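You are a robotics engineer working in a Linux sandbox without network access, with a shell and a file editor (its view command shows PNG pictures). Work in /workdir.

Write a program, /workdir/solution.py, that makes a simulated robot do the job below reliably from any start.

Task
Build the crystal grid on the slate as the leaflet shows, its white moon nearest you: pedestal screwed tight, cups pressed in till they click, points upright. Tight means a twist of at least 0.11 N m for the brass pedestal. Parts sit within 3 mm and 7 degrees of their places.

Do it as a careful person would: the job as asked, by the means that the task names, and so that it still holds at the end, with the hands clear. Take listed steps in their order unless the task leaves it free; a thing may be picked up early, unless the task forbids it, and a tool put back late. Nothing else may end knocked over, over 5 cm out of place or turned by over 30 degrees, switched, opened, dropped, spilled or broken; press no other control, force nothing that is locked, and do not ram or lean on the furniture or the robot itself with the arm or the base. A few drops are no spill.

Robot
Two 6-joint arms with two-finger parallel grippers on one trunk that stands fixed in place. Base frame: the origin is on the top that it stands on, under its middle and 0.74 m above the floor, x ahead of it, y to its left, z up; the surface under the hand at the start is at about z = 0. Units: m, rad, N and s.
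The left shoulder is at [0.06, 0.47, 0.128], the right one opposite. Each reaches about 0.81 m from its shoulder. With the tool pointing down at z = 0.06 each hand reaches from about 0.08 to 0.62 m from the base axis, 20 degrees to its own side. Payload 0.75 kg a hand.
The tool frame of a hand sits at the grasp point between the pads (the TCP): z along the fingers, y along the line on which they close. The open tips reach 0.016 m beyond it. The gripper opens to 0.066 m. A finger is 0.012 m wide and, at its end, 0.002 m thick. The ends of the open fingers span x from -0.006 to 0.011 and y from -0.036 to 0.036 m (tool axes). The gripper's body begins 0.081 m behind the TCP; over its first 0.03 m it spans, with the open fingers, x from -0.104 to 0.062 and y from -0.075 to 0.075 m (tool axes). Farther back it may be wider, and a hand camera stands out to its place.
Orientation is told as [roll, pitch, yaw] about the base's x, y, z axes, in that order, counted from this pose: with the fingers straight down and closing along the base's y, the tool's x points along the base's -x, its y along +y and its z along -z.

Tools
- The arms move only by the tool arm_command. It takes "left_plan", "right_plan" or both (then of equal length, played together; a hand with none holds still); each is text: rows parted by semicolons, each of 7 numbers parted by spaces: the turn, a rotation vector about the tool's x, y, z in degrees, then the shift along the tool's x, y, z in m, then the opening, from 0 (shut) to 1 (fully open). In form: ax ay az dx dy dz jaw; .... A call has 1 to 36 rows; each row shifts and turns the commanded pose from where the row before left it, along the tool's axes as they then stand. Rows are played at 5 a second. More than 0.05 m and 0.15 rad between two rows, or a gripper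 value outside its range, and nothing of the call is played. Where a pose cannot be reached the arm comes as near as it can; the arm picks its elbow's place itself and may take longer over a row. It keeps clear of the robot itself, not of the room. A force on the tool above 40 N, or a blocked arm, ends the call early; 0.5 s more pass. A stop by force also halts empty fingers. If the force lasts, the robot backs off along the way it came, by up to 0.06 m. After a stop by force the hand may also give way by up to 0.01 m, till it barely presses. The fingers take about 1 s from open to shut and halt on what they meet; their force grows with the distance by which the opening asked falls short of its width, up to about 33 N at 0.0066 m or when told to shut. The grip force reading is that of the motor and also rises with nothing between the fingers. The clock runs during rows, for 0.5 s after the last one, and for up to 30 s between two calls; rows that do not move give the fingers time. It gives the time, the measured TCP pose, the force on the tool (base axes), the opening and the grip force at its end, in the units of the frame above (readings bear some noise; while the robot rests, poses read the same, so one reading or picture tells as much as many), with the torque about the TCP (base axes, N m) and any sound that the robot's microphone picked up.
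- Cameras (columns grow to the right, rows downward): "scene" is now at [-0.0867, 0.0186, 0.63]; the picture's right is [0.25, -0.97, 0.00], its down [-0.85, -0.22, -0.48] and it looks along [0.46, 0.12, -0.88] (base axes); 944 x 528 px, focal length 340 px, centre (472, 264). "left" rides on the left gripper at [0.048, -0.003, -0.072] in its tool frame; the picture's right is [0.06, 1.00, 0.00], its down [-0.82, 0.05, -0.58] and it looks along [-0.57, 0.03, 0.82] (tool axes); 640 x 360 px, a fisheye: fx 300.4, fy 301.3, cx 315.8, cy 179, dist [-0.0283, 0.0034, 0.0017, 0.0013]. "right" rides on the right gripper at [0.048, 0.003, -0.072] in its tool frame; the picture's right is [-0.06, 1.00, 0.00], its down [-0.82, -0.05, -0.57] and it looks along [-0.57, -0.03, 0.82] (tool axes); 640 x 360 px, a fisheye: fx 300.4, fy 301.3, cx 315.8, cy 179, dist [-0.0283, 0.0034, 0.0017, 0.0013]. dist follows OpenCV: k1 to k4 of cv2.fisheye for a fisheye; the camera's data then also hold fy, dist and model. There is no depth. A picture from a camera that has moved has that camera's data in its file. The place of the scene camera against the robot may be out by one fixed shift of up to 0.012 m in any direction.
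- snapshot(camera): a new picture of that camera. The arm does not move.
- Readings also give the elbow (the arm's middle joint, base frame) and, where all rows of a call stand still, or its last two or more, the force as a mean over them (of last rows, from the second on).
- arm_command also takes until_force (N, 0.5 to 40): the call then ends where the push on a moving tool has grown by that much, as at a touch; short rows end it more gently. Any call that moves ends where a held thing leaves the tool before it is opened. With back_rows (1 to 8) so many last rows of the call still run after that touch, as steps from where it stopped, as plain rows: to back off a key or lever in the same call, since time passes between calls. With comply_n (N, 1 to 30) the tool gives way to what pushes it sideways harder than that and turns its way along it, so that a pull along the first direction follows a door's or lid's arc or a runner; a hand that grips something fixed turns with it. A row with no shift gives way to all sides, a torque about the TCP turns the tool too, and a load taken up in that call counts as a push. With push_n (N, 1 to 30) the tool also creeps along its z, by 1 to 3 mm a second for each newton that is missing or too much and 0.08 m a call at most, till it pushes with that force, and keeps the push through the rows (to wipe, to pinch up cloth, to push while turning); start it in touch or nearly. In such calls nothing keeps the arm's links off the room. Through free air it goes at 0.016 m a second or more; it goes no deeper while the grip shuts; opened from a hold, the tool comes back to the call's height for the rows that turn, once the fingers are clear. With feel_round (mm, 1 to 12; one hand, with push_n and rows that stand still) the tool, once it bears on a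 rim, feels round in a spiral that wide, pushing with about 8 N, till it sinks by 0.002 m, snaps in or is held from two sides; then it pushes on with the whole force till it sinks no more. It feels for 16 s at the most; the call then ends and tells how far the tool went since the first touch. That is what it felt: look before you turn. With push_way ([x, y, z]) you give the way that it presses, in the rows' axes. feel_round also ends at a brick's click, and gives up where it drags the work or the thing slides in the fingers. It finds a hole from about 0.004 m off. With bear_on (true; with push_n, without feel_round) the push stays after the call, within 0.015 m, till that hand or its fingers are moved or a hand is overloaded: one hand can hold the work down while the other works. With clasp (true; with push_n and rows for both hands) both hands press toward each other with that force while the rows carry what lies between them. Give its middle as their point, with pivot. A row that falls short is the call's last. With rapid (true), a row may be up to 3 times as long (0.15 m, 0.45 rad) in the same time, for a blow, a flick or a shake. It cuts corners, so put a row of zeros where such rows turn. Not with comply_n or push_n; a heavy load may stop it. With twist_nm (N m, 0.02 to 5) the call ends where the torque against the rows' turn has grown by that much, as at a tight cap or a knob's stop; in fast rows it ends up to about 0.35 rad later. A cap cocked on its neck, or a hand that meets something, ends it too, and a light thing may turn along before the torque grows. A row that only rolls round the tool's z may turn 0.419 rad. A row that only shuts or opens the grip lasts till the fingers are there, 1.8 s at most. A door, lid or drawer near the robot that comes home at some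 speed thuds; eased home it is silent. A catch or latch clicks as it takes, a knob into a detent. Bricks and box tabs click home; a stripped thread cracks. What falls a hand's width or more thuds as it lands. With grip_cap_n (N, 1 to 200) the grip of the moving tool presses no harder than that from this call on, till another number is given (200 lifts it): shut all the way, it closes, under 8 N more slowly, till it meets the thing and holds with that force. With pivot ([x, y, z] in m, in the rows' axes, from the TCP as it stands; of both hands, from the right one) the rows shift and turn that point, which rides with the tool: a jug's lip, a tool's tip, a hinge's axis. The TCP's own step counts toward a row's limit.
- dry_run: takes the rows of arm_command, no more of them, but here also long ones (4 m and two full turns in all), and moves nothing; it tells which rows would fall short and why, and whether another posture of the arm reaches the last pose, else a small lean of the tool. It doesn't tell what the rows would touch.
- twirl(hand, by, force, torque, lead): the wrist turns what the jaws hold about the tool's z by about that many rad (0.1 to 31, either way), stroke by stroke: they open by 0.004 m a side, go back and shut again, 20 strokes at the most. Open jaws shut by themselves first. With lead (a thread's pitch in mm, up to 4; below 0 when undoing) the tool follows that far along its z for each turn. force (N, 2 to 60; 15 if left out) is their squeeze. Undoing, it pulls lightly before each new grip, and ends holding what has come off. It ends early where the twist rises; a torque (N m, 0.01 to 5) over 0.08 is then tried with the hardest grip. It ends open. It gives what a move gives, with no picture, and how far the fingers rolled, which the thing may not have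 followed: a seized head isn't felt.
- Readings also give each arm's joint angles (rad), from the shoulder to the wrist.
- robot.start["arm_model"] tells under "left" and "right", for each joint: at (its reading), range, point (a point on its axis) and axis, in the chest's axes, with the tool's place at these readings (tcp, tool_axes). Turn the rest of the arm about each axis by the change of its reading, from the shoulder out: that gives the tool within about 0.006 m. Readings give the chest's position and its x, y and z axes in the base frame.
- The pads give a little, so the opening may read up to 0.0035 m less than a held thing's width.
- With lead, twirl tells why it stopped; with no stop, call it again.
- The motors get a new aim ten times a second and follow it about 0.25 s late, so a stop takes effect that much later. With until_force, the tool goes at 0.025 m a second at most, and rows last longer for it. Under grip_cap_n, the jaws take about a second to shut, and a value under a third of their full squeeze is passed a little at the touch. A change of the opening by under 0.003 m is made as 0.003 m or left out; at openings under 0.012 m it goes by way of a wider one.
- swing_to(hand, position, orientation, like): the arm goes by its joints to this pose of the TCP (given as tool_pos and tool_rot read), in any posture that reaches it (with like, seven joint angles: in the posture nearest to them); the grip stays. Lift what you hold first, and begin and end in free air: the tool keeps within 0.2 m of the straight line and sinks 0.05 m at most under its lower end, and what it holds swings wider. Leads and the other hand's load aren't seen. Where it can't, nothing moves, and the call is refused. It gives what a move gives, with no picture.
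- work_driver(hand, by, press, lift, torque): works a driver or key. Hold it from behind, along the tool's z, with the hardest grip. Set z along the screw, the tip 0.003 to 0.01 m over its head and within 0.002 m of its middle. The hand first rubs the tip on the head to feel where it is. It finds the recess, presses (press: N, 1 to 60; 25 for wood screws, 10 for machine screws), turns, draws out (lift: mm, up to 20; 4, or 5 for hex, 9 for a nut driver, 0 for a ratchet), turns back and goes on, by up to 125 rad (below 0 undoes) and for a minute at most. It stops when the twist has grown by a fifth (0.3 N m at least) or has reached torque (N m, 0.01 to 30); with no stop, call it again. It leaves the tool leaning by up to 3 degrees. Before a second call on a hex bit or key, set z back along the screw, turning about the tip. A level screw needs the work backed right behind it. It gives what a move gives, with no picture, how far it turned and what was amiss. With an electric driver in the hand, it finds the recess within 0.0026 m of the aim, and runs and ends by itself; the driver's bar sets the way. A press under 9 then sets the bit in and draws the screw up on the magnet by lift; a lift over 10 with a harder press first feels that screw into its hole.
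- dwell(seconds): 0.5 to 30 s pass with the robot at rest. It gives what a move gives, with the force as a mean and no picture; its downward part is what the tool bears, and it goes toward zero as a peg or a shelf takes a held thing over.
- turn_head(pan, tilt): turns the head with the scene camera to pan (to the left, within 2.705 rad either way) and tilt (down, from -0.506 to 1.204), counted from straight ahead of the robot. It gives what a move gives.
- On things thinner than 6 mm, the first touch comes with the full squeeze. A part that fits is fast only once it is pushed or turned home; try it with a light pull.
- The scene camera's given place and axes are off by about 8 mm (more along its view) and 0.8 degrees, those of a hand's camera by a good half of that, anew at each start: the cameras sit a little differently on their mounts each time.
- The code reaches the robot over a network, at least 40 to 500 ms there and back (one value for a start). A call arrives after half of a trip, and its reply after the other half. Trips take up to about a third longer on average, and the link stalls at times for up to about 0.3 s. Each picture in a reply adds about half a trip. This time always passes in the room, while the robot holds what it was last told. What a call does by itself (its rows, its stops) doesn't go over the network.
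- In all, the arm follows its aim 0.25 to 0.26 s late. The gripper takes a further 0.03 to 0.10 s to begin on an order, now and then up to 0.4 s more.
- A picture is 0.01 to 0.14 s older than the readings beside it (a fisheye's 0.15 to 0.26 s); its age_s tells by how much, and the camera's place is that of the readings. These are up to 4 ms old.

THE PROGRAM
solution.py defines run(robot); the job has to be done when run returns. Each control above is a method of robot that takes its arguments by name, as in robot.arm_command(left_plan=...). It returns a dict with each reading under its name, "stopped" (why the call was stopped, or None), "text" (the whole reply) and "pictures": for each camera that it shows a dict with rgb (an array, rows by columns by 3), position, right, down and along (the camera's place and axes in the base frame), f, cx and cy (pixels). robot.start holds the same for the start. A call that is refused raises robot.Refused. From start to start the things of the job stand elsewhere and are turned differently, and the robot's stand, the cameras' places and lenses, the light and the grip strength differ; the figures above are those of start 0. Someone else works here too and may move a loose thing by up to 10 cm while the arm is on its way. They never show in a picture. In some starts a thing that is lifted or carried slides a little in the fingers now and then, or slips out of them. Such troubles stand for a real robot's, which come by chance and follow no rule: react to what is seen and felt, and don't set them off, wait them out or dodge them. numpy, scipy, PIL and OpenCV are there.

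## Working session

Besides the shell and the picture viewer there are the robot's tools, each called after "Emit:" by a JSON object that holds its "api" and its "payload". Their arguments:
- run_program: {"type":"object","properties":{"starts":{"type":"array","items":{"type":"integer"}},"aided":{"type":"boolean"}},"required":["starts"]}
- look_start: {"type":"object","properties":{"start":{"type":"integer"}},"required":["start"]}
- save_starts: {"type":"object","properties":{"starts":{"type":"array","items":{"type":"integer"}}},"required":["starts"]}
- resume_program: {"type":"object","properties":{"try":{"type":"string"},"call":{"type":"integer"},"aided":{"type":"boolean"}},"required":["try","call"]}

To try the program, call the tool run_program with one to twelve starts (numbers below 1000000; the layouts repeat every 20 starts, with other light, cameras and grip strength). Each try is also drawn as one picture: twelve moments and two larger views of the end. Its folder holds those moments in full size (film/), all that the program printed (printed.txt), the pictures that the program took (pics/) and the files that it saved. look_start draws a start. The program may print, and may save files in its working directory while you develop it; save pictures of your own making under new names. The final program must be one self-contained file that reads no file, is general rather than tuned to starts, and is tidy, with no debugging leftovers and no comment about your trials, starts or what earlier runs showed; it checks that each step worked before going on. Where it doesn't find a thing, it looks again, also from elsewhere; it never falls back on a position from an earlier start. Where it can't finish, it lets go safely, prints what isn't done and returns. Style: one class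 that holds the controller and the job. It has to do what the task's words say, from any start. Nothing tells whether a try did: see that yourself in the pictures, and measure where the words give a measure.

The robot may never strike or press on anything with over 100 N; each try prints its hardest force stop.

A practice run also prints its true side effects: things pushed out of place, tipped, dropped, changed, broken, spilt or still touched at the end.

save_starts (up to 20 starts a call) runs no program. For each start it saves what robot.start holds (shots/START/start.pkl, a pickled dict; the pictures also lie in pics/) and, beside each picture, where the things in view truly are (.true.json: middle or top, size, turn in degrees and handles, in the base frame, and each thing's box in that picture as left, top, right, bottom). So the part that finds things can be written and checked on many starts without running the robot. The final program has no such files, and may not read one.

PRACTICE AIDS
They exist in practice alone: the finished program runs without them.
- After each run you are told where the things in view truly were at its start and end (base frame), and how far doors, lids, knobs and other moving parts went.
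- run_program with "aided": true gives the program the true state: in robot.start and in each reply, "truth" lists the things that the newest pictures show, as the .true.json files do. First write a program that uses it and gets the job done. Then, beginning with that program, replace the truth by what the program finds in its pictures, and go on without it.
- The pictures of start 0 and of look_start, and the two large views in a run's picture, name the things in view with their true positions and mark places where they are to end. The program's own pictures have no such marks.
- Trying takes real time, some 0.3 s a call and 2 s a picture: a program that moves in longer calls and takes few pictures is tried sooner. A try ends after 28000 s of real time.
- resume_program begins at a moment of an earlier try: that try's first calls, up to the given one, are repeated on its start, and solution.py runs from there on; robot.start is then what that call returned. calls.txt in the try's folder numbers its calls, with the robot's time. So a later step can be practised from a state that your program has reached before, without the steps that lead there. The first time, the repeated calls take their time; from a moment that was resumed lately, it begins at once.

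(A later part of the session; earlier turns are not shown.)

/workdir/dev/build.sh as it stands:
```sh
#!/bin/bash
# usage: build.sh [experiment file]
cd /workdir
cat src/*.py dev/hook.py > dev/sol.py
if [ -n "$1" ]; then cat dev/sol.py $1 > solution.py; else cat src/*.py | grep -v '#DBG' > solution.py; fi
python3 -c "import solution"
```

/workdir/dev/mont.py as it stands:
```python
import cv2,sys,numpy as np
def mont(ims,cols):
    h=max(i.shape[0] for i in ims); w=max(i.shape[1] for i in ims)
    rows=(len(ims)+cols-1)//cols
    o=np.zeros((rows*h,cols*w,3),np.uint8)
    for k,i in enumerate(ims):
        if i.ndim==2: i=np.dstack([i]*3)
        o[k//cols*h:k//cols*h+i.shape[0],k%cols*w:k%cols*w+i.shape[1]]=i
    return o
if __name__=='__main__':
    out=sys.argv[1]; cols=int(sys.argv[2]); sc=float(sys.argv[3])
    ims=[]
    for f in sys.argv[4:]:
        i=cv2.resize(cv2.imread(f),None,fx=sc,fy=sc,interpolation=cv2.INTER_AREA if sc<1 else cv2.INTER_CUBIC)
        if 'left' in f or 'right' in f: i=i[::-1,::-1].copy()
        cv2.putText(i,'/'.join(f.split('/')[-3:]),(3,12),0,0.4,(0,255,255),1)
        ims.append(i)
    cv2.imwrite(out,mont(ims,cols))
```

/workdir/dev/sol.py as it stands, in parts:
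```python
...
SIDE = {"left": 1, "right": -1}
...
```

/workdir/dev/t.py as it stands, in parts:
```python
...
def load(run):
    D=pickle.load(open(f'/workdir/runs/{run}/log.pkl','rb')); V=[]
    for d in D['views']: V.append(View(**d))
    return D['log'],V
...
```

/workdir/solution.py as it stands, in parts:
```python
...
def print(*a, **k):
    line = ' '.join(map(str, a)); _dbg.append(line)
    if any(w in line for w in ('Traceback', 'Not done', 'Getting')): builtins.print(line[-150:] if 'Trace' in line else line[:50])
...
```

View /workdir/dev/m1.jpg

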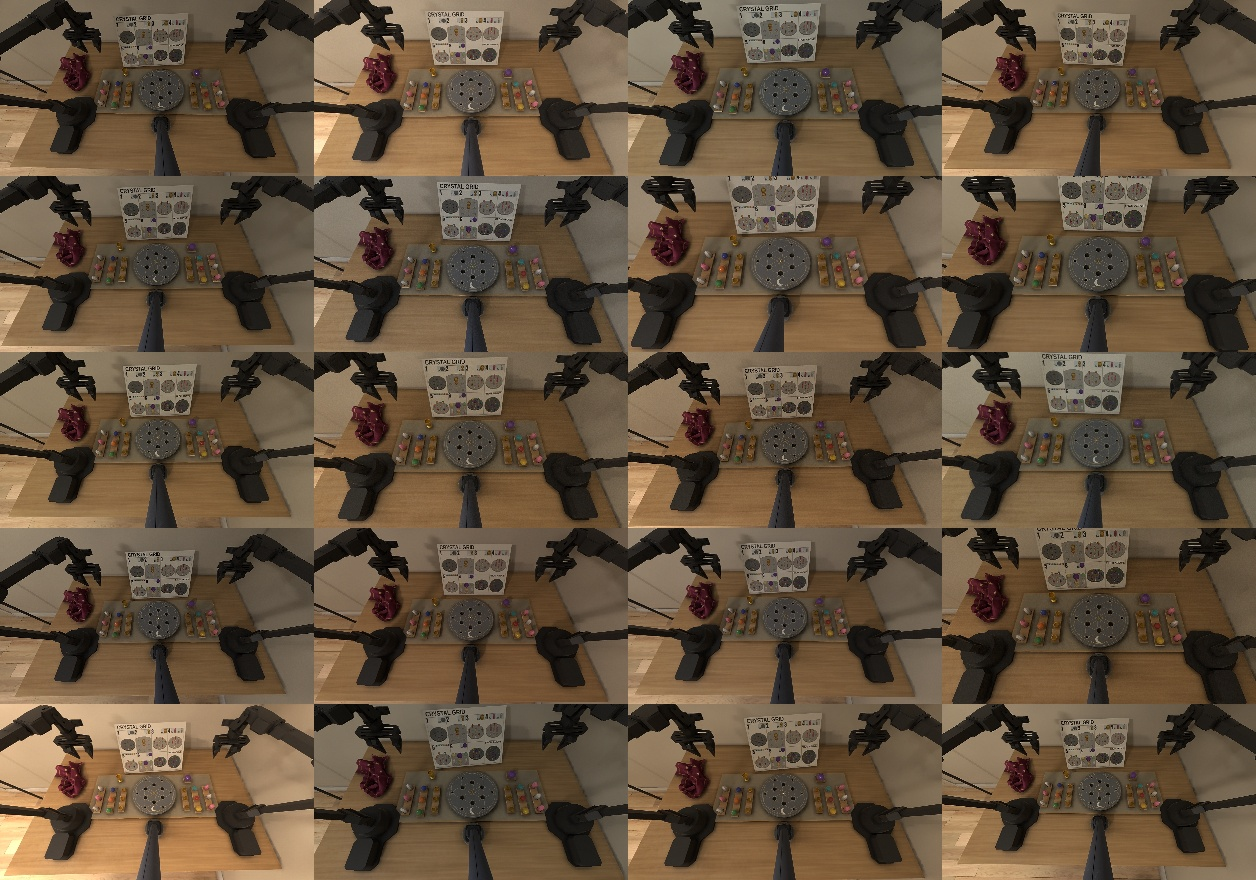

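```bash
cd /workdir && dev/build.sh && wc -l solution.py && awk 'length>110' solution.py | wc -l && grep -n 'DBG\|pickle\|open(\|truth\|print(' solution.py; python3 -m pyflakes solution.py 2>&1 | head; python3 - <<'E'
import ast,re
src=open('/workdir/solution.py').read(); t=ast.parse(src)
for n in ast.walk(t):
    if isinstance(n,ast.FunctionDef):
        if len(re.findall(r'\b'+n.name+r'\b',src))<2 and n.name not in('run','__init__'): print('unused def',n.name)
        st={x.id for x in ast.walk(n) if isinstance(x,ast.Name) and isinstance(x.ctx,ast.Store)}|{a.arg for a in n.args.args}
        ld={x.id for x in ast.walk(n) if isinstance(x,ast.Name) and isinstance(x.ctx,ast.Load)}
        if st-ld-{'_','self'}: print('unused var',n.name,st-ld-{'_','self'})
for n in t.body:
    if isinstance(n,ast.Assign):
        for x in ast.walk(n.targets[0]):
            if isinstance(x,ast.Name) and len(re.findall(r'\b'+x.id+r'\b',src))<2: print('unused const',x.id)
E
sed -n '/def pick/,/def set_down/p;/def install(/,/def back_off/p;/def install_all/,/def finish/p' solution.py; cp solution.py dev/final_v2.py; md5sum solution.py
```

```text
1518 solution.py
0
1000:        print(f"The {part.name}: {why}.")
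1501:                print(f"Clearing the {arm.name} hand: {setback}.")
1503:        print("Not done: " + ", ".join(undone) if undone else "The crystal grid is built.")
1510:                print(f"Getting ready: {setback}.")
python3.13: No module named pyflakes
    def pick(self, arm, part, views):
        """Lifts a part in the best way that the things around it allow."""
        shape = part.shape
        ways = ways_to_hold(shape, np.arange(-180, 180, 6) * DEG, (0, 3 * MM))
        if shape is POINT and tilt_of(part.where) > MOST_PITCH:
            # Where a point lies hemmed in, the fingers may have room farther along it.
            ways += [held @ pose(-UP * along * MM) for held in ways for along in (7, 14, 21, 28)]
        ways += ways_to_pinch()
        tools = [part.where @ inv(held) for held in ways]
        openings = [min(grasp_of(shape, held)[1] + (12 if part.strayed else 18) * MM, FULL_OPENING)
                    for held in ways]
        costs = self.hold_costs(arm, part, ways)
        best = self.choose(arm, tools, openings, part, costs)
        arm.opening = openings[best]
        self.travel(arm, drawn_back(tools[best], 25 * MM))
        self.take(arm, part, part.where, ways[best], views)
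        self.move(arm, raised(self.tool(arm), 20 * MM), speed=0.05, free=False)

    def set_down(self, arm):
    def install(self, part):
        """Brings a part from wherever it is now into its seat, and fastens it there."""
        arm = self.carrier(part) or self.fetch(part)
        if not arm.part and part.shape is not PEDESTAL:
            return
        arm.tries += 1
        if arm.part and (arm.tries > 3 or by_its_ends(part.shape, arm.held)):
            self.set_down(arm)
            raise Setback("it needs a new grip")
        if arm.part and not part.shape.rolls and pitch_of(arm.held) > MOST_PITCH:
            self.hand_over(arm)
            arm = self.other(arm)
        if arm.part:
            self.place(arm)
        elif part.shape is PEDESTAL:
            arm.opening = PEDESTAL.top[1] + 13 * MM
            self.travel(arm, raised(self.around_pedestal(arm), 35 * MM))
        if part.shape is PEDESTAL:
            self.screw_down(arm)
        self.inspect(arm, part)

    def back_off(self, arm):
    def install_all(self):
        """Installs part after part, trying again after setbacks till a part has had too many."""
        upset = False
        while (part := self.next_part()) and part.setbacks < MOST_SETBACKS:
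            try:
                if upset:
                    self.recover()
                    upset = False
                    continue
                self.install(part)
                part.done = True
                if not self.next_part():
                    self.review()
            except Setback as setback:
                self.set_back(part, setback)
                upset = True

    def finish(self):
4be9280fed8d63ac2e0765ce476558c9  solution.py
```

Emit:
{"api": "run_program", "payload": {"starts": [310,311,312,313,314,315,316,317,318,319,320,321]}}

```text
start 310: the program ran to its end; ended at 962 s after 605 calls; force stops 0; side effects: none; picture: runs/041_start310/film.png
truly, at the start (base frame, m): amethyst ball middle [0.323, -0.23, 0.036], turned 90.0 degrees; red stone ball middle [0.176, -0.265, 0.03], turned 90.0 degrees; milky quartz point middle [0.118, 0.34, 0.039], turned 98.0 degrees; orange stone ball middle [0.176, 0.265, 0.03], turned 90.0 degrees; pink calcite point middle [0.183, 0.34, 0.039], turned 115.0 degrees; yellow stone ball middle [0.108, -0.265, 0.03], turned 90.0 degrees; milky quartz point middle [0.248, 0.34, 0.039], turned 132.0 degrees; green stone ball middle [0.108, 0.265, 0.03], turned 90.0 degrees; pink calcite point middle [0.118, -0.34, 0.039], turned 149.0 degrees; teal stone ball middle [0.244, -0.265, 0.03], turned 90.0 degrees; milky quartz point middle [0.183, -0.34, 0.039], turned 166.0 degrees; blue stone ball middle [0.244, 0.265, 0.03], turned 90.0 degrees; pink calcite point middle [0.248, -0.34, 0.039], turned -177.0 degrees; brass pedestal middle [0.323, 0.23, 0.037], turned 90.0 degrees; brass cup middle [0.118, 0.195, 0.025], turned 90.0 degrees; brass cup middle [0.178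, 0.195, 0.025], turned 90.0 degrees
truly, at the end (base frame, m): amethyst ball middle [0.218, -0.001, 0.097], turned 120.0 degrees; red stone ball middle [0.125, 0.053, 0.052], turned 120.0 degrees; milky quartz point middle [0.156, -0.001, 0.042], turned 30.0 degrees; orange stone ball middle [0.218, 0.107, 0.052], turned 90.0 degrees; pink calcite point middle [0.188, 0.053, 0.042], turned 90.0 degrees; yellow stone ball middle [0.312, 0.053, 0.052], turned 75.0 degrees; milky quartz point middle [0.25, 0.053, 0.042], turned 90.0 degrees; green stone ball middle [0.312, -0.055, 0.052], turned 107.0 degrees; pink calcite point middle [0.187, -0.055, 0.042], turned 150.0 degrees; teal stone ball middle [0.218, -0.109, 0.052], turned 105.0 degrees; milky quartz point middle [0.249, -0.054, 0.042], turned 150.0 degrees; blue stone ball middle [0.125, -0.055, 0.052], turned 44.0 degrees; pink calcite point middle [0.281, -0.001, 0.042], turned -150.0 degrees; brass pedestal middle [0.218, -0.001, 0.053], turned 63.0 degrees; brass cup middle [0.125, 0.053, 0.028], turned 89.0 degrees; brass cup middle [0.218, 0.107, 0.028], turned 90.0 degrees
The crystal grid is built.

start 311: the program ran to its end; ended at 1077 s after 613 calls; force stops 0; side effects: none; picture: runs/041_start311/film.png
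truly, at the start (base frame, m): amethyst ball middle [0.323, -0.23, 0.036], turned 90.0 degrees; red stone ball middle [0.176, -0.265, 0.03], turned 90.0 degrees; milky quartz point middle [0.118, 0.34, 0.039], turned 98.0 degrees; orange stone ball middle [0.176, 0.265, 0.03], turned 90.0 degrees; pink calcite point middle [0.183, 0.34, 0.039], turned 115.0 degrees; yellow stone ball middle [0.108, -0.265, 0.03], turned 90.0 degrees; milky quartz point middle [0.248, 0.34, 0.039], turned 132.0 degrees; green stone ball middle [0.108, 0.265, 0.03], turned 90.0 degrees; pink calcite point middle [0.118, -0.34, 0.039], turned 149.0 degrees; teal stone ball middle [0.244, -0.265, 0.03], turned 90.0 degrees; milky quartz point middle [0.183, -0.34, 0.039], turned 166.0 degrees; blue stone ball middle [0.244, 0.265, 0.03], turned 90.0 degrees; pink calcite point middle [0.248, -0.34, 0.039], turned -177.0 degrees; brass pedestal middle [0.323, 0.23, 0.037], turned 90.0 degrees; brass cup middle [0.118, 0.195, 0.025], turned 90.0 degrees; brass cup middle [0.178, 0.195, 0.025], turned 90.0 degrees
truly, at the end (base frame, m): amethyst ball middle [0.218, 0.0, 0.097], turned 120.0 degrees; red stone ball middle [0.125, 0.054, 0.052], turned 120.0 degrees; milky quartz point middle [0.156, -0.001, 0.042], turned 30.0 degrees; orange stone ball middle [0.218, 0.108, 0.052], turned 92.0 degrees; pink calcite point middle [0.187, 0.053, 0.042], turned 90.0 degrees; yellow stone ball middle [0.312, 0.054, 0.052], turned 75.0 degrees; milky quartz point middle [0.249, 0.053, 0.042], turned 89.0 degrees; green stone ball middle [0.312, -0.054, 0.052], turned 105.0 degrees; pink calcite point middle [0.187, -0.054, 0.042], turned 150.0 degrees; teal stone ball middle [0.218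, -0.108, 0.052], turned 106.0 degrees; milky quartz point middle [0.249, -0.053, 0.042], turned 150.0 degrees; blue stone ball middle [0.124, -0.054, 0.052], turned 45.0 degrees; pink calcite point middle [0.281, 0.0, 0.042], turned -150.0 degrees; brass pedestal middle [0.218, 0.0, 0.053], turned 67.0 degrees; brass cup middle [0.125, 0.054, 0.028], turned 90.0 degrees; brass cup middle [0.218, 0.108, 0.028], turned 90.0 degrees
The crystal grid is built.

start 312: the program ran to its end; ended at 856 s after 623 calls; force stops 0; side effects: none; picture: runs/041_start312/film.png
truly, at the start (base frame, m): amethyst ball middle [0.323, -0.23, 0.036], turned 90.0 degrees; red stone ball middle [0.176, -0.265, 0.03], turned 90.0 degrees; milky quartz point middle [0.118, 0.34, 0.039], turned 98.0 degrees; orange stone ball middle [0.176, 0.265, 0.03], turned 90.0 degrees; pink calcite point middle [0.183, 0.34, 0.039], turned 115.0 degrees; yellow stone ball middle [0.108, -0.265, 0.03], turned 90.0 degrees; milky quartz point middle [0.248, 0.34, 0.039], turned 132.0 degrees; green stone ball middle [0.108, 0.265, 0.03], turned 90.0 degrees; pink calcite point middle [0.118, -0.34, 0.039], turned 149.0 degrees; teal stone ball middle [0.244, -0.265, 0.03], turned 90.0 degrees; milky quartz point middle [0.183, -0.34, 0.039], turned 166.0 degrees; blue stone ball middle [0.244, 0.265, 0.03], turned 90.0 degrees; pink calcite point middle [0.248, -0.34, 0.039], turned -177.0 degrees; brass pedestal middle [0.323, 0.23, 0.037], turned 90.0 degrees; brass cup middle [0.118, 0.195, 0.025], turned 90.0 degrees; brass cup middle [0.178, 0.195, 0.025], turned 90.0 degrees
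truly, at the end (base frame, m): amethyst ball middle [0.218, 0.0, 0.097], turned 120.0 degrees; red stone ball middle [0.125, 0.054, 0.052], turned 120.0 degrees; milky quartz point middle [0.156, 0.0, 0.042], turned 30.0 degrees; orange stone ball middle [0.218, 0.108, 0.052], turned 91.0 degrees; pink calcite point middle [0.187, 0.054, 0.042], turned 90.0 degrees; yellow stone ball middle [0.312, 0.054, 0.052], turned 75.0 degrees; milky quartz point middle [0.249, 0.053, 0.042], turned 89.0 degrees; green stone ball middle [0.311, -0.054, 0.052], turned 105.0 degrees; pink calcite point middle [0.187, -0.054, 0.042], turned 150.0 degrees; teal stone ball middle [0.218, -0.108, 0.052], turned 105.0 degrees; milky quartz point middle [0.249, -0.054, 0.042], turned -149.0 degrees; blue stone ball middle [0.124, -0.054, 0.052], turned 61.0 degrees; pink calcite point middle [0.28, 0.0, 0.042], turned -150.0 degrees; brass pedestal middle [0.218, 0.0, 0.053], turned 60.0 degrees; brass cup middle [0.125, 0.054, 0.028], turned 90.0 degrees; brass cup middle [0.218, 0.108, 0.028], turned 90.0 degrees
The crystal grid is built.

start 313: the program ran to its end; ended at 1019 s after 626 calls; force stops 0; side effects: none; picture: runs/041_start313/film.png
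truly, at the start (base frame, m): amethyst ball middle [0.323, -0.23, 0.036], turned 90.0 degrees; red stone ball middle [0.176, -0.265, 0.03], turned 90.0 degrees; milky quartz point middle [0.118, 0.34, 0.039], turned 98.0 degrees; orange stone ball middle [0.176, 0.265, 0.03], turned 90.0 degrees; pink calcite point middle [0.183, 0.34, 0.039], turned 115.0 degrees; yellow stone ball middle [0.108, -0.265, 0.03], turned 90.0 degrees; milky quartz point middle [0.248, 0.34, 0.039], turned 132.0 degrees; green stone ball middle [0.108, 0.265, 0.03], turned 90.0 degrees; pink calcite point middle [0.118, -0.34, 0.039], turned 149.0 degrees; teal stone ball middle [0.244, -0.265, 0.03], turned 90.0 degrees; milky quartz point middle [0.183, -0.34, 0.039], turned 166.0 degrees; blue stone ball middle [0.244, 0.265, 0.03], turned 90.0 degrees; pink calcite point middle [0.248, -0.34, 0.039], turned -177.0 degrees; brass pedestal middle [0.323, 0.23, 0.037], turned 90.0 degrees; brass cup middle [0.118, 0.195, 0.025], turned 90.0 degrees; brass cup middle [0.178, 0.195, 0.025], turned 90.0 degrees
truly, at the end (base frame, m): amethyst ball middle [0.218, -0.001, 0.097], turned 120.0 degrees; red stone ball middle [0.125, 0.053, 0.052], turned 121.0 degrees; milky quartz point middle [0.156, 0.0, 0.042], turned 30.0 degrees; orange stone ball middle [0.218, 0.107, 0.052], turned 90.0 degrees; pink calcite point middle [0.187, 0.053, 0.042], turned 89.0 degrees; yellow stone ball middle [0.312, 0.053, 0.052], turned 75.0 degrees; milky quartz point middle [0.25, 0.053, 0.042], turned 89.0 degrees; green stone ball middle [0.312, -0.055, 0.052], turned 105.0 degrees; pink calcite point middle [0.187, -0.055, 0.042], turned 150.0 degrees; teal stone ball middle [0.218,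 -0.109, 0.052], turned 108.0 degrees; milky quartz point middle [0.25, -0.054, 0.042], turned 150.0 degrees; blue stone ball middle [0.125, -0.055, 0.052], turned 45.0 degrees; pink calcite point middle [0.28, -0.001, 0.042], turned -150.0 degrees; brass pedestal middle [0.218, -0.001, 0.053], turned 60.0 degrees; brass cup middle [0.125, 0.053, 0.028], turned 89.0 degrees; brass cup middle [0.218, 0.107, 0.028], turned 90.0 degrees
The crystal grid is built.

start 314: the program ran to its end; ended at 1045 s after 644 calls; force stops 0; side effects: none; picture: runs/041_start314/film.png
truly, at the start (base frame, m): amethyst ball middle [0.323, -0.23, 0.036], turned 90.0 degrees; red stone ball middle [0.176, -0.265, 0.03], turned 90.0 degrees; milky quartz point middle [0.118, 0.34, 0.039], turned 98.0 degrees; orange stone ball middle [0.176, 0.265, 0.03], turned 90.0 degrees; pink calcite point middle [0.183, 0.34, 0.039], turned 115.0 degrees; yellow stone ball middle [0.108, -0.265, 0.03], turned 90.0 degrees; milky quartz point middle [0.248, 0.34, 0.039], turned 132.0 degrees; green stone ball middle [0.108, 0.265, 0.03], turned 90.0 degrees; pink calcite point middle [0.118, -0.34, 0.039], turned 149.0 degrees; teal stone ball middle [0.244, -0.265, 0.03], turned 90.0 degrees; milky quartz point middle [0.183, -0.34, 0.039], turned 166.0 degrees; blue stone ball middle [0.244, 0.265, 0.03], turned 90.0 degrees; pink calcite point middle [0.248, -0.34, 0.039], turned -177.0 degrees; brass pedestal middle [0.323, 0.23, 0.037], turned 90.0 degrees; brass cup middle [0.118, 0.195, 0.025], turned 90.0 degrees; brass cup middle [0.178, 0.195, 0.025], turned 90.0 degrees
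truly, at the end (base frame, m): amethyst ball middle [0.218, 0.0, 0.097], turned 120.0 degrees; red stone ball middle [0.125, 0.054, 0.052], turned 120.0 degrees; milky quartz point middle [0.156, 0.0, 0.042], turned 29.0 degrees; orange stone ball middle [0.218, 0.108, 0.052], turned 90.0 degrees; pink calcite point middle [0.187, 0.054, 0.042], turned 91.0 degrees; yellow stone ball middle [0.312, 0.054, 0.052], turned 75.0 degrees; milky quartz point middle [0.249, 0.053, 0.042], turned 89.0 degrees; green stone ball middle [0.312, -0.054, 0.052], turned 106.0 degrees; pink calcite point middle [0.187, -0.053, 0.042], turned 150.0 degrees; teal stone ball middle [0.218, -0.108, 0.052], turned 106.0 degrees; milky quartz point middle [0.249, -0.053, 0.042], turned -150.0 degrees; blue stone ball middle [0.124, -0.054, 0.052], turned 45.0 degrees; pink calcite point middle [0.28, 0.0, 0.042], turned -150.0 degrees; brass pedestal middle [0.218, 0.0, 0.053], turned 60.0 degrees; brass cup middle [0.125, 0.054, 0.028], turned 89.0 degrees; brass cup middle [0.218, 0.108, 0.028], turned 90.0 degrees
The crystal grid is built.

start 315: the program ran to its end; ended at 1041 s after 614 calls; force stops 0; side effects: none; picture: runs/041_start315/film.png
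truly, at the start (base frame, m): amethyst ball middle [0.323, -0.23, 0.036], turned 90.0 degrees; red stone ball middle [0.176, -0.265, 0.03], turned 90.0 degrees; milky quartz point middle [0.118, 0.34, 0.039], turned 98.0 degrees; orange stone ball middle [0.176, 0.265, 0.03], turned 90.0 degrees; pink calcite point middle [0.183, 0.34, 0.039], turned 115.0 degrees; yellow stone ball middle [0.108, -0.265, 0.03], turned 90.0 degrees; milky quartz point middle [0.248, 0.34, 0.039], turned 132.0 degrees; green stone ball middle [0.108, 0.265, 0.03], turned 90.0 degrees; pink calcite point middle [0.118, -0.34, 0.039], turned 149.0 degrees; teal stone ball middle [0.244, -0.265, 0.03], turned 90.0 degrees; milky quartz point middle [0.183, -0.34, 0.039], turned 166.0 degrees; blue stone ball middle [0.244, 0.265, 0.03], turned 90.0 degrees; pink calcite point middle [0.248, -0.34, 0.039], turned -177.0 degrees; brass pedestal middle [0.323, 0.23, 0.037], turned 90.0 degrees; brass cup middle [0.118, 0.195, 0.025], turned 90.0 degrees; brass cup middle [0.178, 0.195, 0.025], turned 90.0 degrees
truly, at the end (base frame, m): amethyst ball middle [0.218, 0.0, 0.097], turned 120.0 degrees; red stone ball middle [0.125, 0.054, 0.052], turned 120.0 degrees; milky quartz point middle [0.156, 0.0, 0.042], turned 30.0 degrees; orange stone ball middle [0.218, 0.108, 0.052], turned 75.0 degrees; pink calcite point middle [0.187, 0.053, 0.042], turned 90.0 degrees; yellow stone ball middle [0.312, 0.054, 0.052], turned 75.0 degrees; milky quartz point middle [0.25, 0.053, 0.042], turned 90.0 degrees; green stone ball middle [0.312, -0.054, 0.052], turned 105.0 degrees; pink calcite point middle [0.187, -0.054, 0.042], turned 150.0 degrees; teal stone ball middle [0.218, -0.108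, 0.052], turned 106.0 degrees; milky quartz point middle [0.249, -0.054, 0.042], turned -90.0 degrees; blue stone ball middle [0.125, -0.054, 0.052], turned 44.0 degrees; pink calcite point middle [0.281, -0.001, 0.042], turned -150.0 degrees; brass pedestal middle [0.218, 0.0, 0.053], turned 60.0 degrees; brass cup middle [0.125, 0.054, 0.028], turned 90.0 degrees; brass cup middle [0.218, 0.108, 0.028], turned 90.0 degrees
The crystal grid is built.

start 316: the program ran to its end; ended at 956 s after 615 calls; force stops 0; side effects: none; picture: runs/041_start316/film.png
truly, at the start (base frame, m): amethyst ball middle [0.323, -0.23, 0.036], turned 90.0 degrees; red stone ball middle [0.176, -0.265, 0.03], turned 90.0 degrees; milky quartz point middle [0.118, 0.34, 0.039], turned 98.0 degrees; orange stone ball middle [0.176, 0.265, 0.03], turned 90.0 degrees; pink calcite point middle [0.183, 0.34, 0.039], turned 115.0 degrees; yellow stone ball middle [0.108, -0.265, 0.03], turned 90.0 degrees; milky quartz point middle [0.248, 0.34, 0.039], turned 132.0 degrees; green stone ball middle [0.108, 0.265, 0.03], turned 90.0 degrees; pink calcite point middle [0.118, -0.34, 0.039], turned 149.0 degrees; teal stone ball middle [0.244, -0.265, 0.03], turned 90.0 degrees; milky quartz point middle [0.183, -0.34, 0.039], turned 166.0 degrees; blue stone ball middle [0.244, 0.265, 0.03], turned 90.0 degrees; pink calcite point middle [0.248, -0.34, 0.039], turned -177.0 degrees; brass pedestal middle [0.323, 0.23, 0.037], turned 90.0 degrees; brass cup middle [0.118, 0.195, 0.025], turned 90.0 degrees; brass cup middle [0.178, 0.195, 0.025], turned 90.0 degrees
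truly, at the end (base frame, m): amethyst ball middle [0.218, -0.001, 0.097], turned 120.0 degrees; red stone ball middle [0.125, 0.053, 0.052], turned 135.0 degrees; milky quartz point middle [0.156, -0.001, 0.042], turned 30.0 degrees; orange stone ball middle [0.218, 0.107, 0.052], turned 90.0 degrees; pink calcite point middle [0.187, 0.053, 0.042], turned 90.0 degrees; yellow stone ball middle [0.312, 0.054, 0.052], turned 75.0 degrees; milky quartz point middle [0.249, 0.053, 0.042], turned 90.0 degrees; green stone ball middle [0.312, -0.054, 0.052], turned 105.0 degrees; pink calcite point middle [0.187, -0.054, 0.042], turned 150.0 degrees; teal stone ball middle [0.218, -0.109, 0.052], turned 105.0 degrees; milky quartz point middle [0.249, -0.055, 0.042], turned -150.0 degrees; blue stone ball middle [0.125, -0.055, 0.052], turned 30.0 degrees; pink calcite point middle [0.28, -0.001, 0.042], turned -151.0 degrees; brass pedestal middle [0.218, -0.001, 0.053], turned 51.0 degrees; brass cup middle [0.125, 0.053, 0.028], turned 90.0 degrees; brass cup middle [0.218, 0.107, 0.028], turned 105.0 degrees
The crystal grid is built.

start 317: the program ran to its end; ended at 998 s after 633 calls; force stops 0; side effects: none; picture: runs/041_start317/film.png
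truly, at the start (base frame, m): amethyst ball middle [0.323, -0.23, 0.036], turned 90.0 degrees; red stone ball middle [0.176, -0.265, 0.03], turned 90.0 degrees; milky quartz point middle [0.118, 0.34, 0.039], turned 98.0 degrees; orange stone ball middle [0.176, 0.265, 0.03], turned 90.0 degrees; pink calcite point middle [0.183, 0.34, 0.039], turned 115.0 degrees; yellow stone ball middle [0.108, -0.265, 0.03], turned 90.0 degrees; milky quartz point middle [0.248, 0.34, 0.039], turned 132.0 degrees; green stone ball middle [0.108, 0.265, 0.03], turned 90.0 degrees; pink calcite point middle [0.118, -0.34, 0.039], turned 149.0 degrees; teal stone ball middle [0.244, -0.265, 0.03], turned 90.0 degrees; milky quartz point middle [0.183, -0.34, 0.039], turned 166.0 degrees; blue stone ball middle [0.244, 0.265, 0.03], turned 90.0 degrees; pink calcite point middle [0.248, -0.34, 0.039], turned -177.0 degrees; brass pedestal middle [0.323, 0.23, 0.037], turned 90.0 degrees; brass cup middle [0.118, 0.195, 0.025], turned 90.0 degrees; brass cup middle [0.178, 0.195, 0.025], turned 90.0 degrees
truly, at the end (base frame, m): amethyst ball middle [0.218, -0.001, 0.097], turned 120.0 degrees; red stone ball middle [0.125, 0.053, 0.052], turned 120.0 degrees; milky quartz point middle [0.156, -0.001, 0.042], turned 30.0 degrees; orange stone ball middle [0.218, 0.107, 0.052], turned 89.0 degrees; pink calcite point middle [0.188, 0.053, 0.042], turned 90.0 degrees; yellow stone ball middle [0.312, 0.053, 0.052], turned 75.0 degrees; milky quartz point middle [0.249, 0.053, 0.042], turned 90.0 degrees; green stone ball middle [0.312, -0.055, 0.052], turned 104.0 degrees; pink calcite point middle [0.187, -0.054, 0.042], turned 150.0 degrees; teal stone ball middle [0.218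, -0.109, 0.052], turned 106.0 degrees; milky quartz point middle [0.25, -0.054, 0.042], turned -90.0 degrees; blue stone ball middle [0.125, -0.055, 0.052], turned 60.0 degrees; pink calcite point middle [0.28, -0.001, 0.042], turned -150.0 degrees; brass pedestal middle [0.218, -0.001, 0.053], turned 64.0 degrees; brass cup middle [0.125, 0.053, 0.028], turned 90.0 degrees; brass cup middle [0.218, 0.107, 0.028], turned 90.0 degrees
The crystal grid is built.

start 318: the program ran to its end; ended at 1054 s after 645 calls; force stops 0; side effects: none; picture: runs/041_start318/film.png
truly, at the start (base frame, m): amethyst ball middle [0.323, -0.23, 0.036], turned 90.0 degrees; red stone ball middle [0.176, -0.265, 0.03], turned 90.0 degrees; milky quartz point middle [0.118, 0.34, 0.039], turned 98.0 degrees; orange stone ball middle [0.176, 0.265, 0.03], turned 90.0 degrees; pink calcite point middle [0.183, 0.34, 0.039], turned 115.0 degrees; yellow stone ball middle [0.108, -0.265, 0.03], turned 90.0 degrees; milky quartz point middle [0.248, 0.34, 0.039], turned 132.0 degrees; green stone ball middle [0.108, 0.265, 0.03], turned 90.0 degrees; pink calcite point middle [0.118, -0.34, 0.039], turned 149.0 degrees; teal stone ball middle [0.244, -0.265, 0.03], turned 90.0 degrees; milky quartz point middle [0.183, -0.34, 0.039], turned 166.0 degrees; blue stone ball middle [0.244, 0.265, 0.03], turned 90.0 degrees; pink calcite point middle [0.248, -0.34, 0.039], turned -177.0 degrees; brass pedestal middle [0.323, 0.23, 0.037], turned 90.0 degrees; brass cup middle [0.118, 0.195, 0.025], turned 90.0 degrees; brass cup middle [0.178, 0.195, 0.025], turned 90.0 degrees
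truly, at the end (base frame, m): amethyst ball middle [0.218, 0.0, 0.097], turned 120.0 degrees; red stone ball middle [0.125, 0.054, 0.052], turned 120.0 degrees; milky quartz point middle [0.156, 0.0, 0.042], turned 30.0 degrees; orange stone ball middle [0.218, 0.108, 0.052], turned 90.0 degrees; pink calcite point middle [0.187, 0.054, 0.042], turned 90.0 degrees; yellow stone ball middle [0.312, 0.054, 0.052], turned 75.0 degrees; milky quartz point middle [0.25, 0.053, 0.042], turned 90.0 degrees; green stone ball middle [0.312, -0.054, 0.052], turned 105.0 degrees; pink calcite point middle [0.187, -0.054, 0.042], turned 150.0 degrees; teal stone ball middle [0.218, -0.108, 0.052], turned 105.0 degrees; milky quartz point middle [0.249, -0.055, 0.042], turned -151.0 degrees; blue stone ball middle [0.125, -0.054, 0.052], turned 60.0 degrees; pink calcite point middle [0.28, 0.0, 0.042], turned -150.0 degrees; brass pedestal middle [0.218, 0.0, 0.053], turned 60.0 degrees; brass cup middle [0.125, 0.054, 0.028], turned 90.0 degrees; brass cup middle [0.218, 0.108, 0.028], turned 90.0 degrees
The crystal grid is built.

start 319: the program ran to its end; ended at 1017 s after 629 calls; force stops 0; side effects: none; picture: runs/041_start319/film.png
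truly, at the start (base frame, m): amethyst ball middle [0.323, -0.23, 0.036], turned 90.0 degrees; red stone ball middle [0.176, -0.265, 0.03], turned 90.0 degrees; milky quartz point middle [0.118, 0.34, 0.039], turned 98.0 degrees; orange stone ball middle [0.176, 0.265, 0.03], turned 90.0 degrees; pink calcite point middle [0.183, 0.34, 0.039], turned 115.0 degrees; yellow stone ball middle [0.108, -0.265, 0.03], turned 90.0 degrees; milky quartz point middle [0.248, 0.34, 0.039], turned 132.0 degrees; green stone ball middle [0.108, 0.265, 0.03], turned 90.0 degrees; pink calcite point middle [0.118, -0.34, 0.039], turned 149.0 degrees; teal stone ball middle [0.244, -0.265, 0.03], turned 90.0 degrees; milky quartz point middle [0.183, -0.34, 0.039], turned 166.0 degrees; blue stone ball middle [0.244, 0.265, 0.03], turned 90.0 degrees; pink calcite point middle [0.248, -0.34, 0.039], turned -177.0 degrees; brass pedestal middle [0.323, 0.23, 0.037], turned 90.0 degrees; brass cup middle [0.118, 0.195, 0.025], turned 90.0 degrees; brass cup middle [0.178, 0.195, 0.025], turned 90.0 degrees
truly, at the end (base frame, m): amethyst ball middle [0.218, 0.0, 0.097], turned 120.0 degrees; red stone ball middle [0.125, 0.054, 0.052], turned 120.0 degrees; milky quartz point middle [0.156, 0.0, 0.042], turned 30.0 degrees; orange stone ball middle [0.218, 0.108, 0.052], turned 90.0 degrees; pink calcite point middle [0.188, 0.053, 0.042], turned 90.0 degrees; yellow stone ball middle [0.312, 0.054, 0.052], turned 76.0 degrees; milky quartz point middle [0.249, 0.053, 0.042], turned 90.0 degrees; green stone ball middle [0.312, -0.054, 0.052], turned 105.0 degrees; pink calcite point middle [0.187, -0.053, 0.042], turned 150.0 degrees; teal stone ball middle [0.218, -0.108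, 0.052], turned 107.0 degrees; milky quartz point middle [0.249, -0.054, 0.042], turned -150.0 degrees; blue stone ball middle [0.124, -0.054, 0.052], turned 60.0 degrees; pink calcite point middle [0.281, 0.0, 0.042], turned -150.0 degrees; brass pedestal middle [0.218, 0.0, 0.053], turned 45.0 degrees; brass cup middle [0.125, 0.054, 0.028], turned 90.0 degrees; brass cup middle [0.218, 0.108, 0.028], turned 90.0 degrees
The crystal grid is built.

start 320: the program ran to its end; ended at 997 s after 636 calls; force stops 0; side effects: none; picture: runs/041_start320/film.png
truly, at the start (base frame, m): amethyst ball middle [0.323, -0.23, 0.036], turned 90.0 degrees; red stone ball middle [0.176, -0.265, 0.03], turned 90.0 degrees; milky quartz point middle [0.118, 0.34, 0.039], turned 98.0 degrees; orange stone ball middle [0.176, 0.265, 0.03], turned 90.0 degrees; pink calcite point middle [0.183, 0.34, 0.039], turned 115.0 degrees; yellow stone ball middle [0.108, -0.265, 0.03], turned 90.0 degrees; milky quartz point middle [0.248, 0.34, 0.039], turned 132.0 degrees; green stone ball middle [0.108, 0.265, 0.03], turned 90.0 degrees; pink calcite point middle [0.118, -0.34, 0.039], turned 149.0 degrees; teal stone ball middle [0.244, -0.265, 0.03], turned 90.0 degrees; milky quartz point middle [0.183, -0.34, 0.039], turned 166.0 degrees; blue stone ball middle [0.244, 0.265, 0.03], turned 90.0 degrees; pink calcite point middle [0.248, -0.34, 0.039], turned -177.0 degrees; brass pedestal middle [0.323, 0.23, 0.037], turned 90.0 degrees; brass cup middle [0.118, 0.195, 0.025], turned 90.0 degrees; brass cup middle [0.178, 0.195, 0.025], turned 90.0 degrees
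truly, at the end (base frame, m): amethyst ball middle [0.218, 0.0, 0.097], turned 119.0 degrees; red stone ball middle [0.125, 0.054, 0.052], turned 105.0 degrees; milky quartz point middle [0.156, 0.0, 0.042], turned 30.0 degrees; orange stone ball middle [0.218, 0.108, 0.052], turned 90.0 degrees; pink calcite point middle [0.187, 0.053, 0.042], turned 90.0 degrees; yellow stone ball middle [0.312, 0.054, 0.052], turned 77.0 degrees; milky quartz point middle [0.249, 0.053, 0.042], turned 90.0 degrees; green stone ball middle [0.312, -0.054, 0.052], turned 106.0 degrees; pink calcite point middle [0.187, -0.053, 0.042], turned 150.0 degrees; teal stone ball middle [0.218, -0.108, 0.052], turned 105.0 degrees; milky quartz point middle [0.249, -0.053, 0.042], turned -150.0 degrees; blue stone ball middle [0.125, -0.054, 0.052], turned 60.0 degrees; pink calcite point middle [0.28, 0.0, 0.042], turned -150.0 degrees; brass pedestal middle [0.218, 0.0, 0.053], turned 50.0 degrees; brass cup middle [0.125, 0.054, 0.028], turned 90.0 degrees; brass cup middle [0.218, 0.108, 0.028], turned 90.0 degrees
The crystal grid is built.

start 321: the program ran to its end; ended at 945 s after 619 calls; force stops 0; side effects: none; picture: runs/041_start321/film.png
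truly, at the start (base frame, m): amethyst ball middle [0.323, -0.23, 0.036], turned 90.0 degrees; red stone ball middle [0.176, -0.265, 0.03], turned 90.0 degrees; milky quartz point middle [0.118, 0.34, 0.039], turned 98.0 degrees; orange stone ball middle [0.176, 0.265, 0.03], turned 90.0 degrees; pink calcite point middle [0.183, 0.34, 0.039], turned 115.0 degrees; yellow stone ball middle [0.108, -0.265, 0.03], turned 90.0 degrees; milky quartz point middle [0.248, 0.34, 0.039], turned 132.0 degrees; green stone ball middle [0.108, 0.265, 0.03], turned 90.0 degrees; pink calcite point middle [0.118, -0.34, 0.039], turned 149.0 degrees; teal stone ball middle [0.244, -0.265, 0.03], turned 90.0 degrees; milky quartz point middle [0.183, -0.34, 0.039], turned 166.0 degrees; blue stone ball middle [0.244, 0.265, 0.03], turned 90.0 degrees; pink calcite point middle [0.248, -0.34, 0.039], turned -177.0 degrees; brass pedestal middle [0.323, 0.23, 0.037], turned 90.0 degrees; brass cup middle [0.118, 0.195, 0.025], turned 90.0 degrees; brass cup middle [0.178, 0.195, 0.025], turned 90.0 degrees
truly, at the end (base frame, m): amethyst ball middle [0.218, 0.0, 0.097], turned 120.0 degrees; red stone ball middle [0.125, 0.054, 0.052], turned 120.0 degrees; milky quartz point middle [0.156, -0.001, 0.042], turned 30.0 degrees; orange stone ball middle [0.218, 0.108, 0.052], turned 89.0 degrees; pink calcite point middle [0.187, 0.053, 0.042], turned 90.0 degrees; yellow stone ball middle [0.312, 0.054, 0.052], turned 75.0 degrees; milky quartz point middle [0.249, 0.053, 0.042], turned 90.0 degrees; green stone ball middle [0.312, -0.054, 0.052], turned 105.0 degrees; pink calcite point middle [0.187, -0.055, 0.042], turned 150.0 degrees; teal stone ball middle [0.218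, -0.108, 0.052], turned 105.0 degrees; milky quartz point middle [0.249, -0.053, 0.042], turned -150.0 degrees; blue stone ball middle [0.125, -0.054, 0.052], turned 46.0 degrees; pink calcite point middle [0.28, 0.0, 0.042], turned -149.0 degrees; brass pedestal middle [0.218, 0.0, 0.053], turned 63.0 degrees; brass cup middle [0.125, 0.054, 0.028], turned 90.0 degrees; brass cup middle [0.218, 0.108, 0.028], turned 105.0 degrees
The crystal grid is built.
```

```bash
cd /workdir && md5sum solution.py dev/final_v2.py runs/041_start310/solution.py && ls runs/041_start310 runs/041_start310/film && ls runs/041_start310/pics | wc -l && ls runs/041_start310/pics | grep scene && cat runs/041_start*/printed.txt | sort | uniq -c && sed -n '1,3p;150,153p' runs/041_start310/calls.txt | cut -c1-220; for r in runs/041_*; do echo -n "$(basename $r) snap:$(grep -ci 'heard' $r/calls.txt) "; done; echo; cat dev/f24.py
```

```text
4be9280fed8d63ac2e0765ce476558c9  solution.py
4be9280fed8d63ac2e0765ce476558c9  dev/final_v2.py
4be9280fed8d63ac2e0765ce476558c9  runs/041_start310/solution.py
runs/041_start310:
calls.txt
film
film.png
pics
printed.txt
solution.py

runs/041_start310/film:
00_0s.png
01_41s.png
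02_81s.png
03_115s.png
04_161s.png
05_225s.png
06_348s.png
07_488s.png
08_644s.png
09_759s.png
10_891s.png
11_962s.png
238
000_scene.json
000_scene.png
004_scene.json
004_scene.png
051_scene.json
051_scene.png
628_scene.json
628_scene.png
     12 The crystal grid is built.
1 1.9 s swing_to
2 3.3 s swing_to
3 4.7 s turn_head
150 232.8 s arm_command
151 233.9 s arm_command
152 235.3 s arm_command
153 236.5 s arm_command
041_start310 snap:0 041_start311 snap:0 041_start312 snap:0 041_start313 snap:0 041_start314 snap:0 041_start315 snap:0 041_start316 snap:0 041_start317 snap:0 041_start318 snap:0 041_start319 snap:0 041_start320 snap:0 041_start321 snap:0 
from t import *
import glob,os,re
np.set_printoptions(precision=2)
for d in sorted(glob.glob('../runs/'+sys.argv[1]+'_*')):
    L=pickle.load(open(d+'/log.pkl','rb'))['log']; txt=open(d+'/dbg.txt').read()
    n=int(re.findall(r'(\d+) +\d+s tight',txt)[-1]); arm='left' if 'left_plan' in L[n-1]['k'] else 'right'
    tw=[e['o'][arm+'_ft_torque'][2] for e in L[n-12:n]]
    heard=[l for e in L for l in e['o']['text'].split('\n') if l.startswith('heard')]
    F=max(norm(e['o'][a+'_force']) for e in L for a in SIDE if a+'_force' in e['o'])
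    T=[e['o']['truth'] for e in L if 'truth' in e['o'] and e['control']=='snapshot'][-1]
    put=np.array([[float(x) for x in re.findall(r'-?[\d.]+',l)] for l in txt.split('\n') if 'PUT' in l])
    print(d[-3:],np.array(tw),len(heard),'F %.0f'%F,'n',len(T),'tilt',max(t['tilt'] for t in T if 'ball' not in t['name']),'put',np.abs(put[:,:3]).max(axis=0),put[:,6].min(),'press',max(map(int,re.findall(r'press (\d+)',txt))))
print(set(heard)); print([(t['name'],t.get('centre')) for t in T if 'cup' in t['name'] or 'slate' in t['name']])
```

View /workdir/runs/041_start321/film.png

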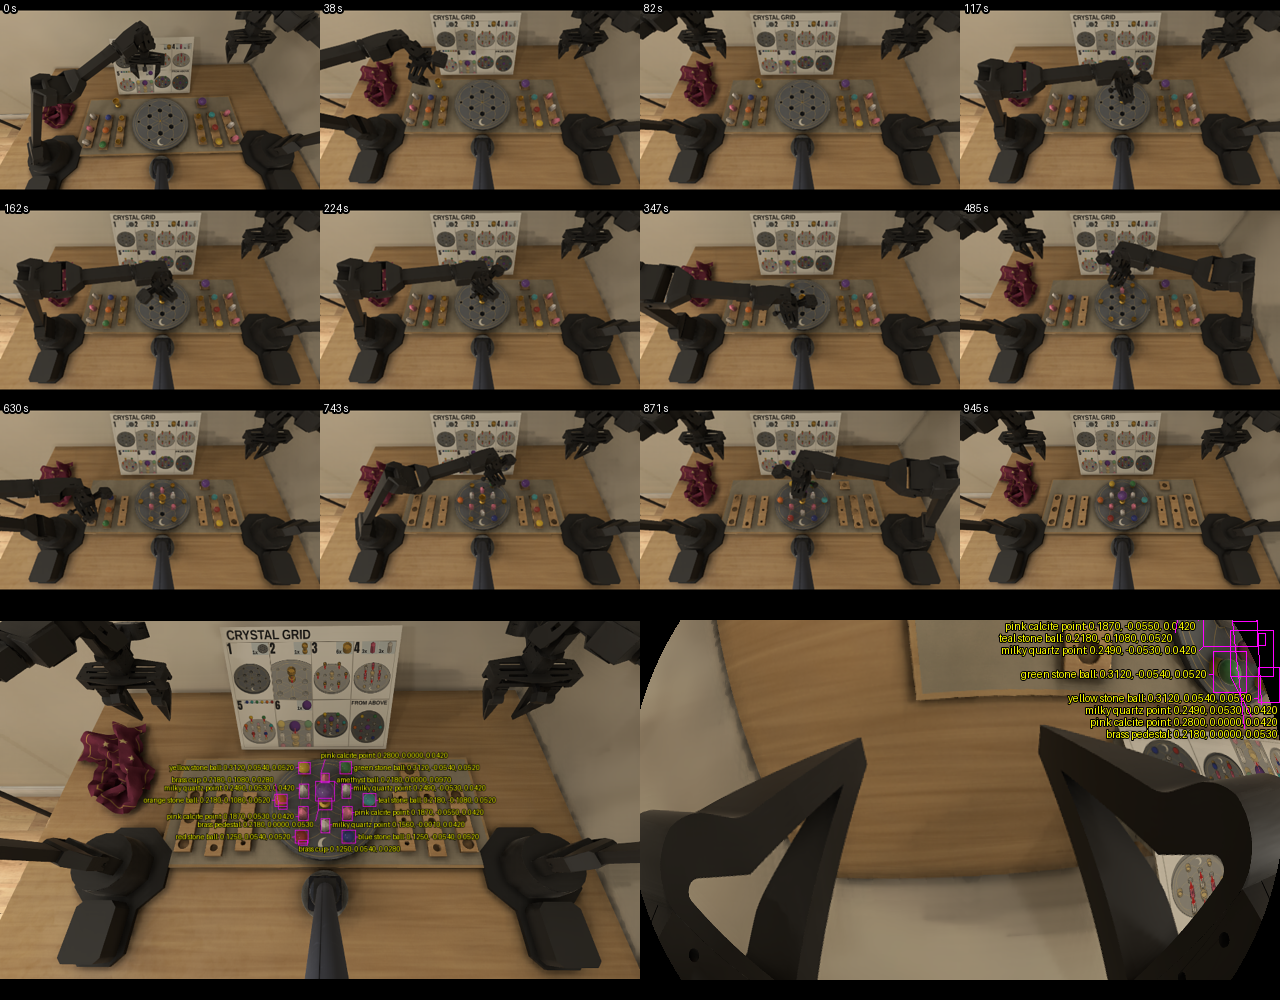

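```bash
cd /workdir/dev && python3 - <<'E'
from t import *
import glob,re,collections
for d in sorted(glob.glob('../runs/040_*')):
    L=pickle.load(open(d+'/log.pkl','rb'))['log']; txt=open(d+'/dbg.txt').read()
    n=int(re.findall(r'(\d+) +\d+s tight',txt)[-1]); arm='left' if 'left_plan' in L[n-1]['k'] else 'right'
    tw=[e['o'][arm+'_ft_torque'][2] for e in L[n-60:n] if arm+'_ft_torque' in e['o']]
    heard=collections.Counter(l for e in L for l in e['o']['text'].split('\n') if l.startswith('heard'))
    F=max(norm(e['o'][a+'_force']) for e in L for a in SIDE if a+'_force' in e['o'])
    T=[e['o']['truth'] for e in L if 'truth' in e['o'] and e['control']=='snapshot' and e['k']['camera']=='scene'][-1]
    print(d[-3:],'twist free %.2f end'%np.median(tw),tw[-2:],dict(heard),'max force %.0f'%F,'max tilt',max(t['tilt'] for t in T if any(k in t['name'] for k in('point','cup','pedestal'))))
E
```

```text
134 twist free 0.10 end [0.29, 0.3] {'heard: snap': 6} max force 19 max tilt 0
135 twist free 0.08 end [0.27, 0.31] {'heard: snap': 6} max force 22 max tilt 0
136 twist free 0.07 end [0.24, 0.31] {'heard: snap': 6, 'heard: thud': 2} max force 18 max tilt 0
137 twist free 0.08 end [0.27, 0.3] {'heard: snap': 6} max force 21 max tilt 0
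138 twist free 0.11 end [0.3, 0.38] {'heard: snap': 6} max force 19 max tilt 0
139 twist free 0.09 end [0.3, 0.29] {'heard: snap': 6, 'heard: thud': 1} max force 23 max tilt 0
140 twist free 0.07 end [0.26, 0.5] {'heard: snap': 6, 'heard: thud': 2} max force 20 max tilt 0
141 twist free 0.08 end [0.29, 0.28] {'heard: snap': 6} max force 23 max tilt 0
```

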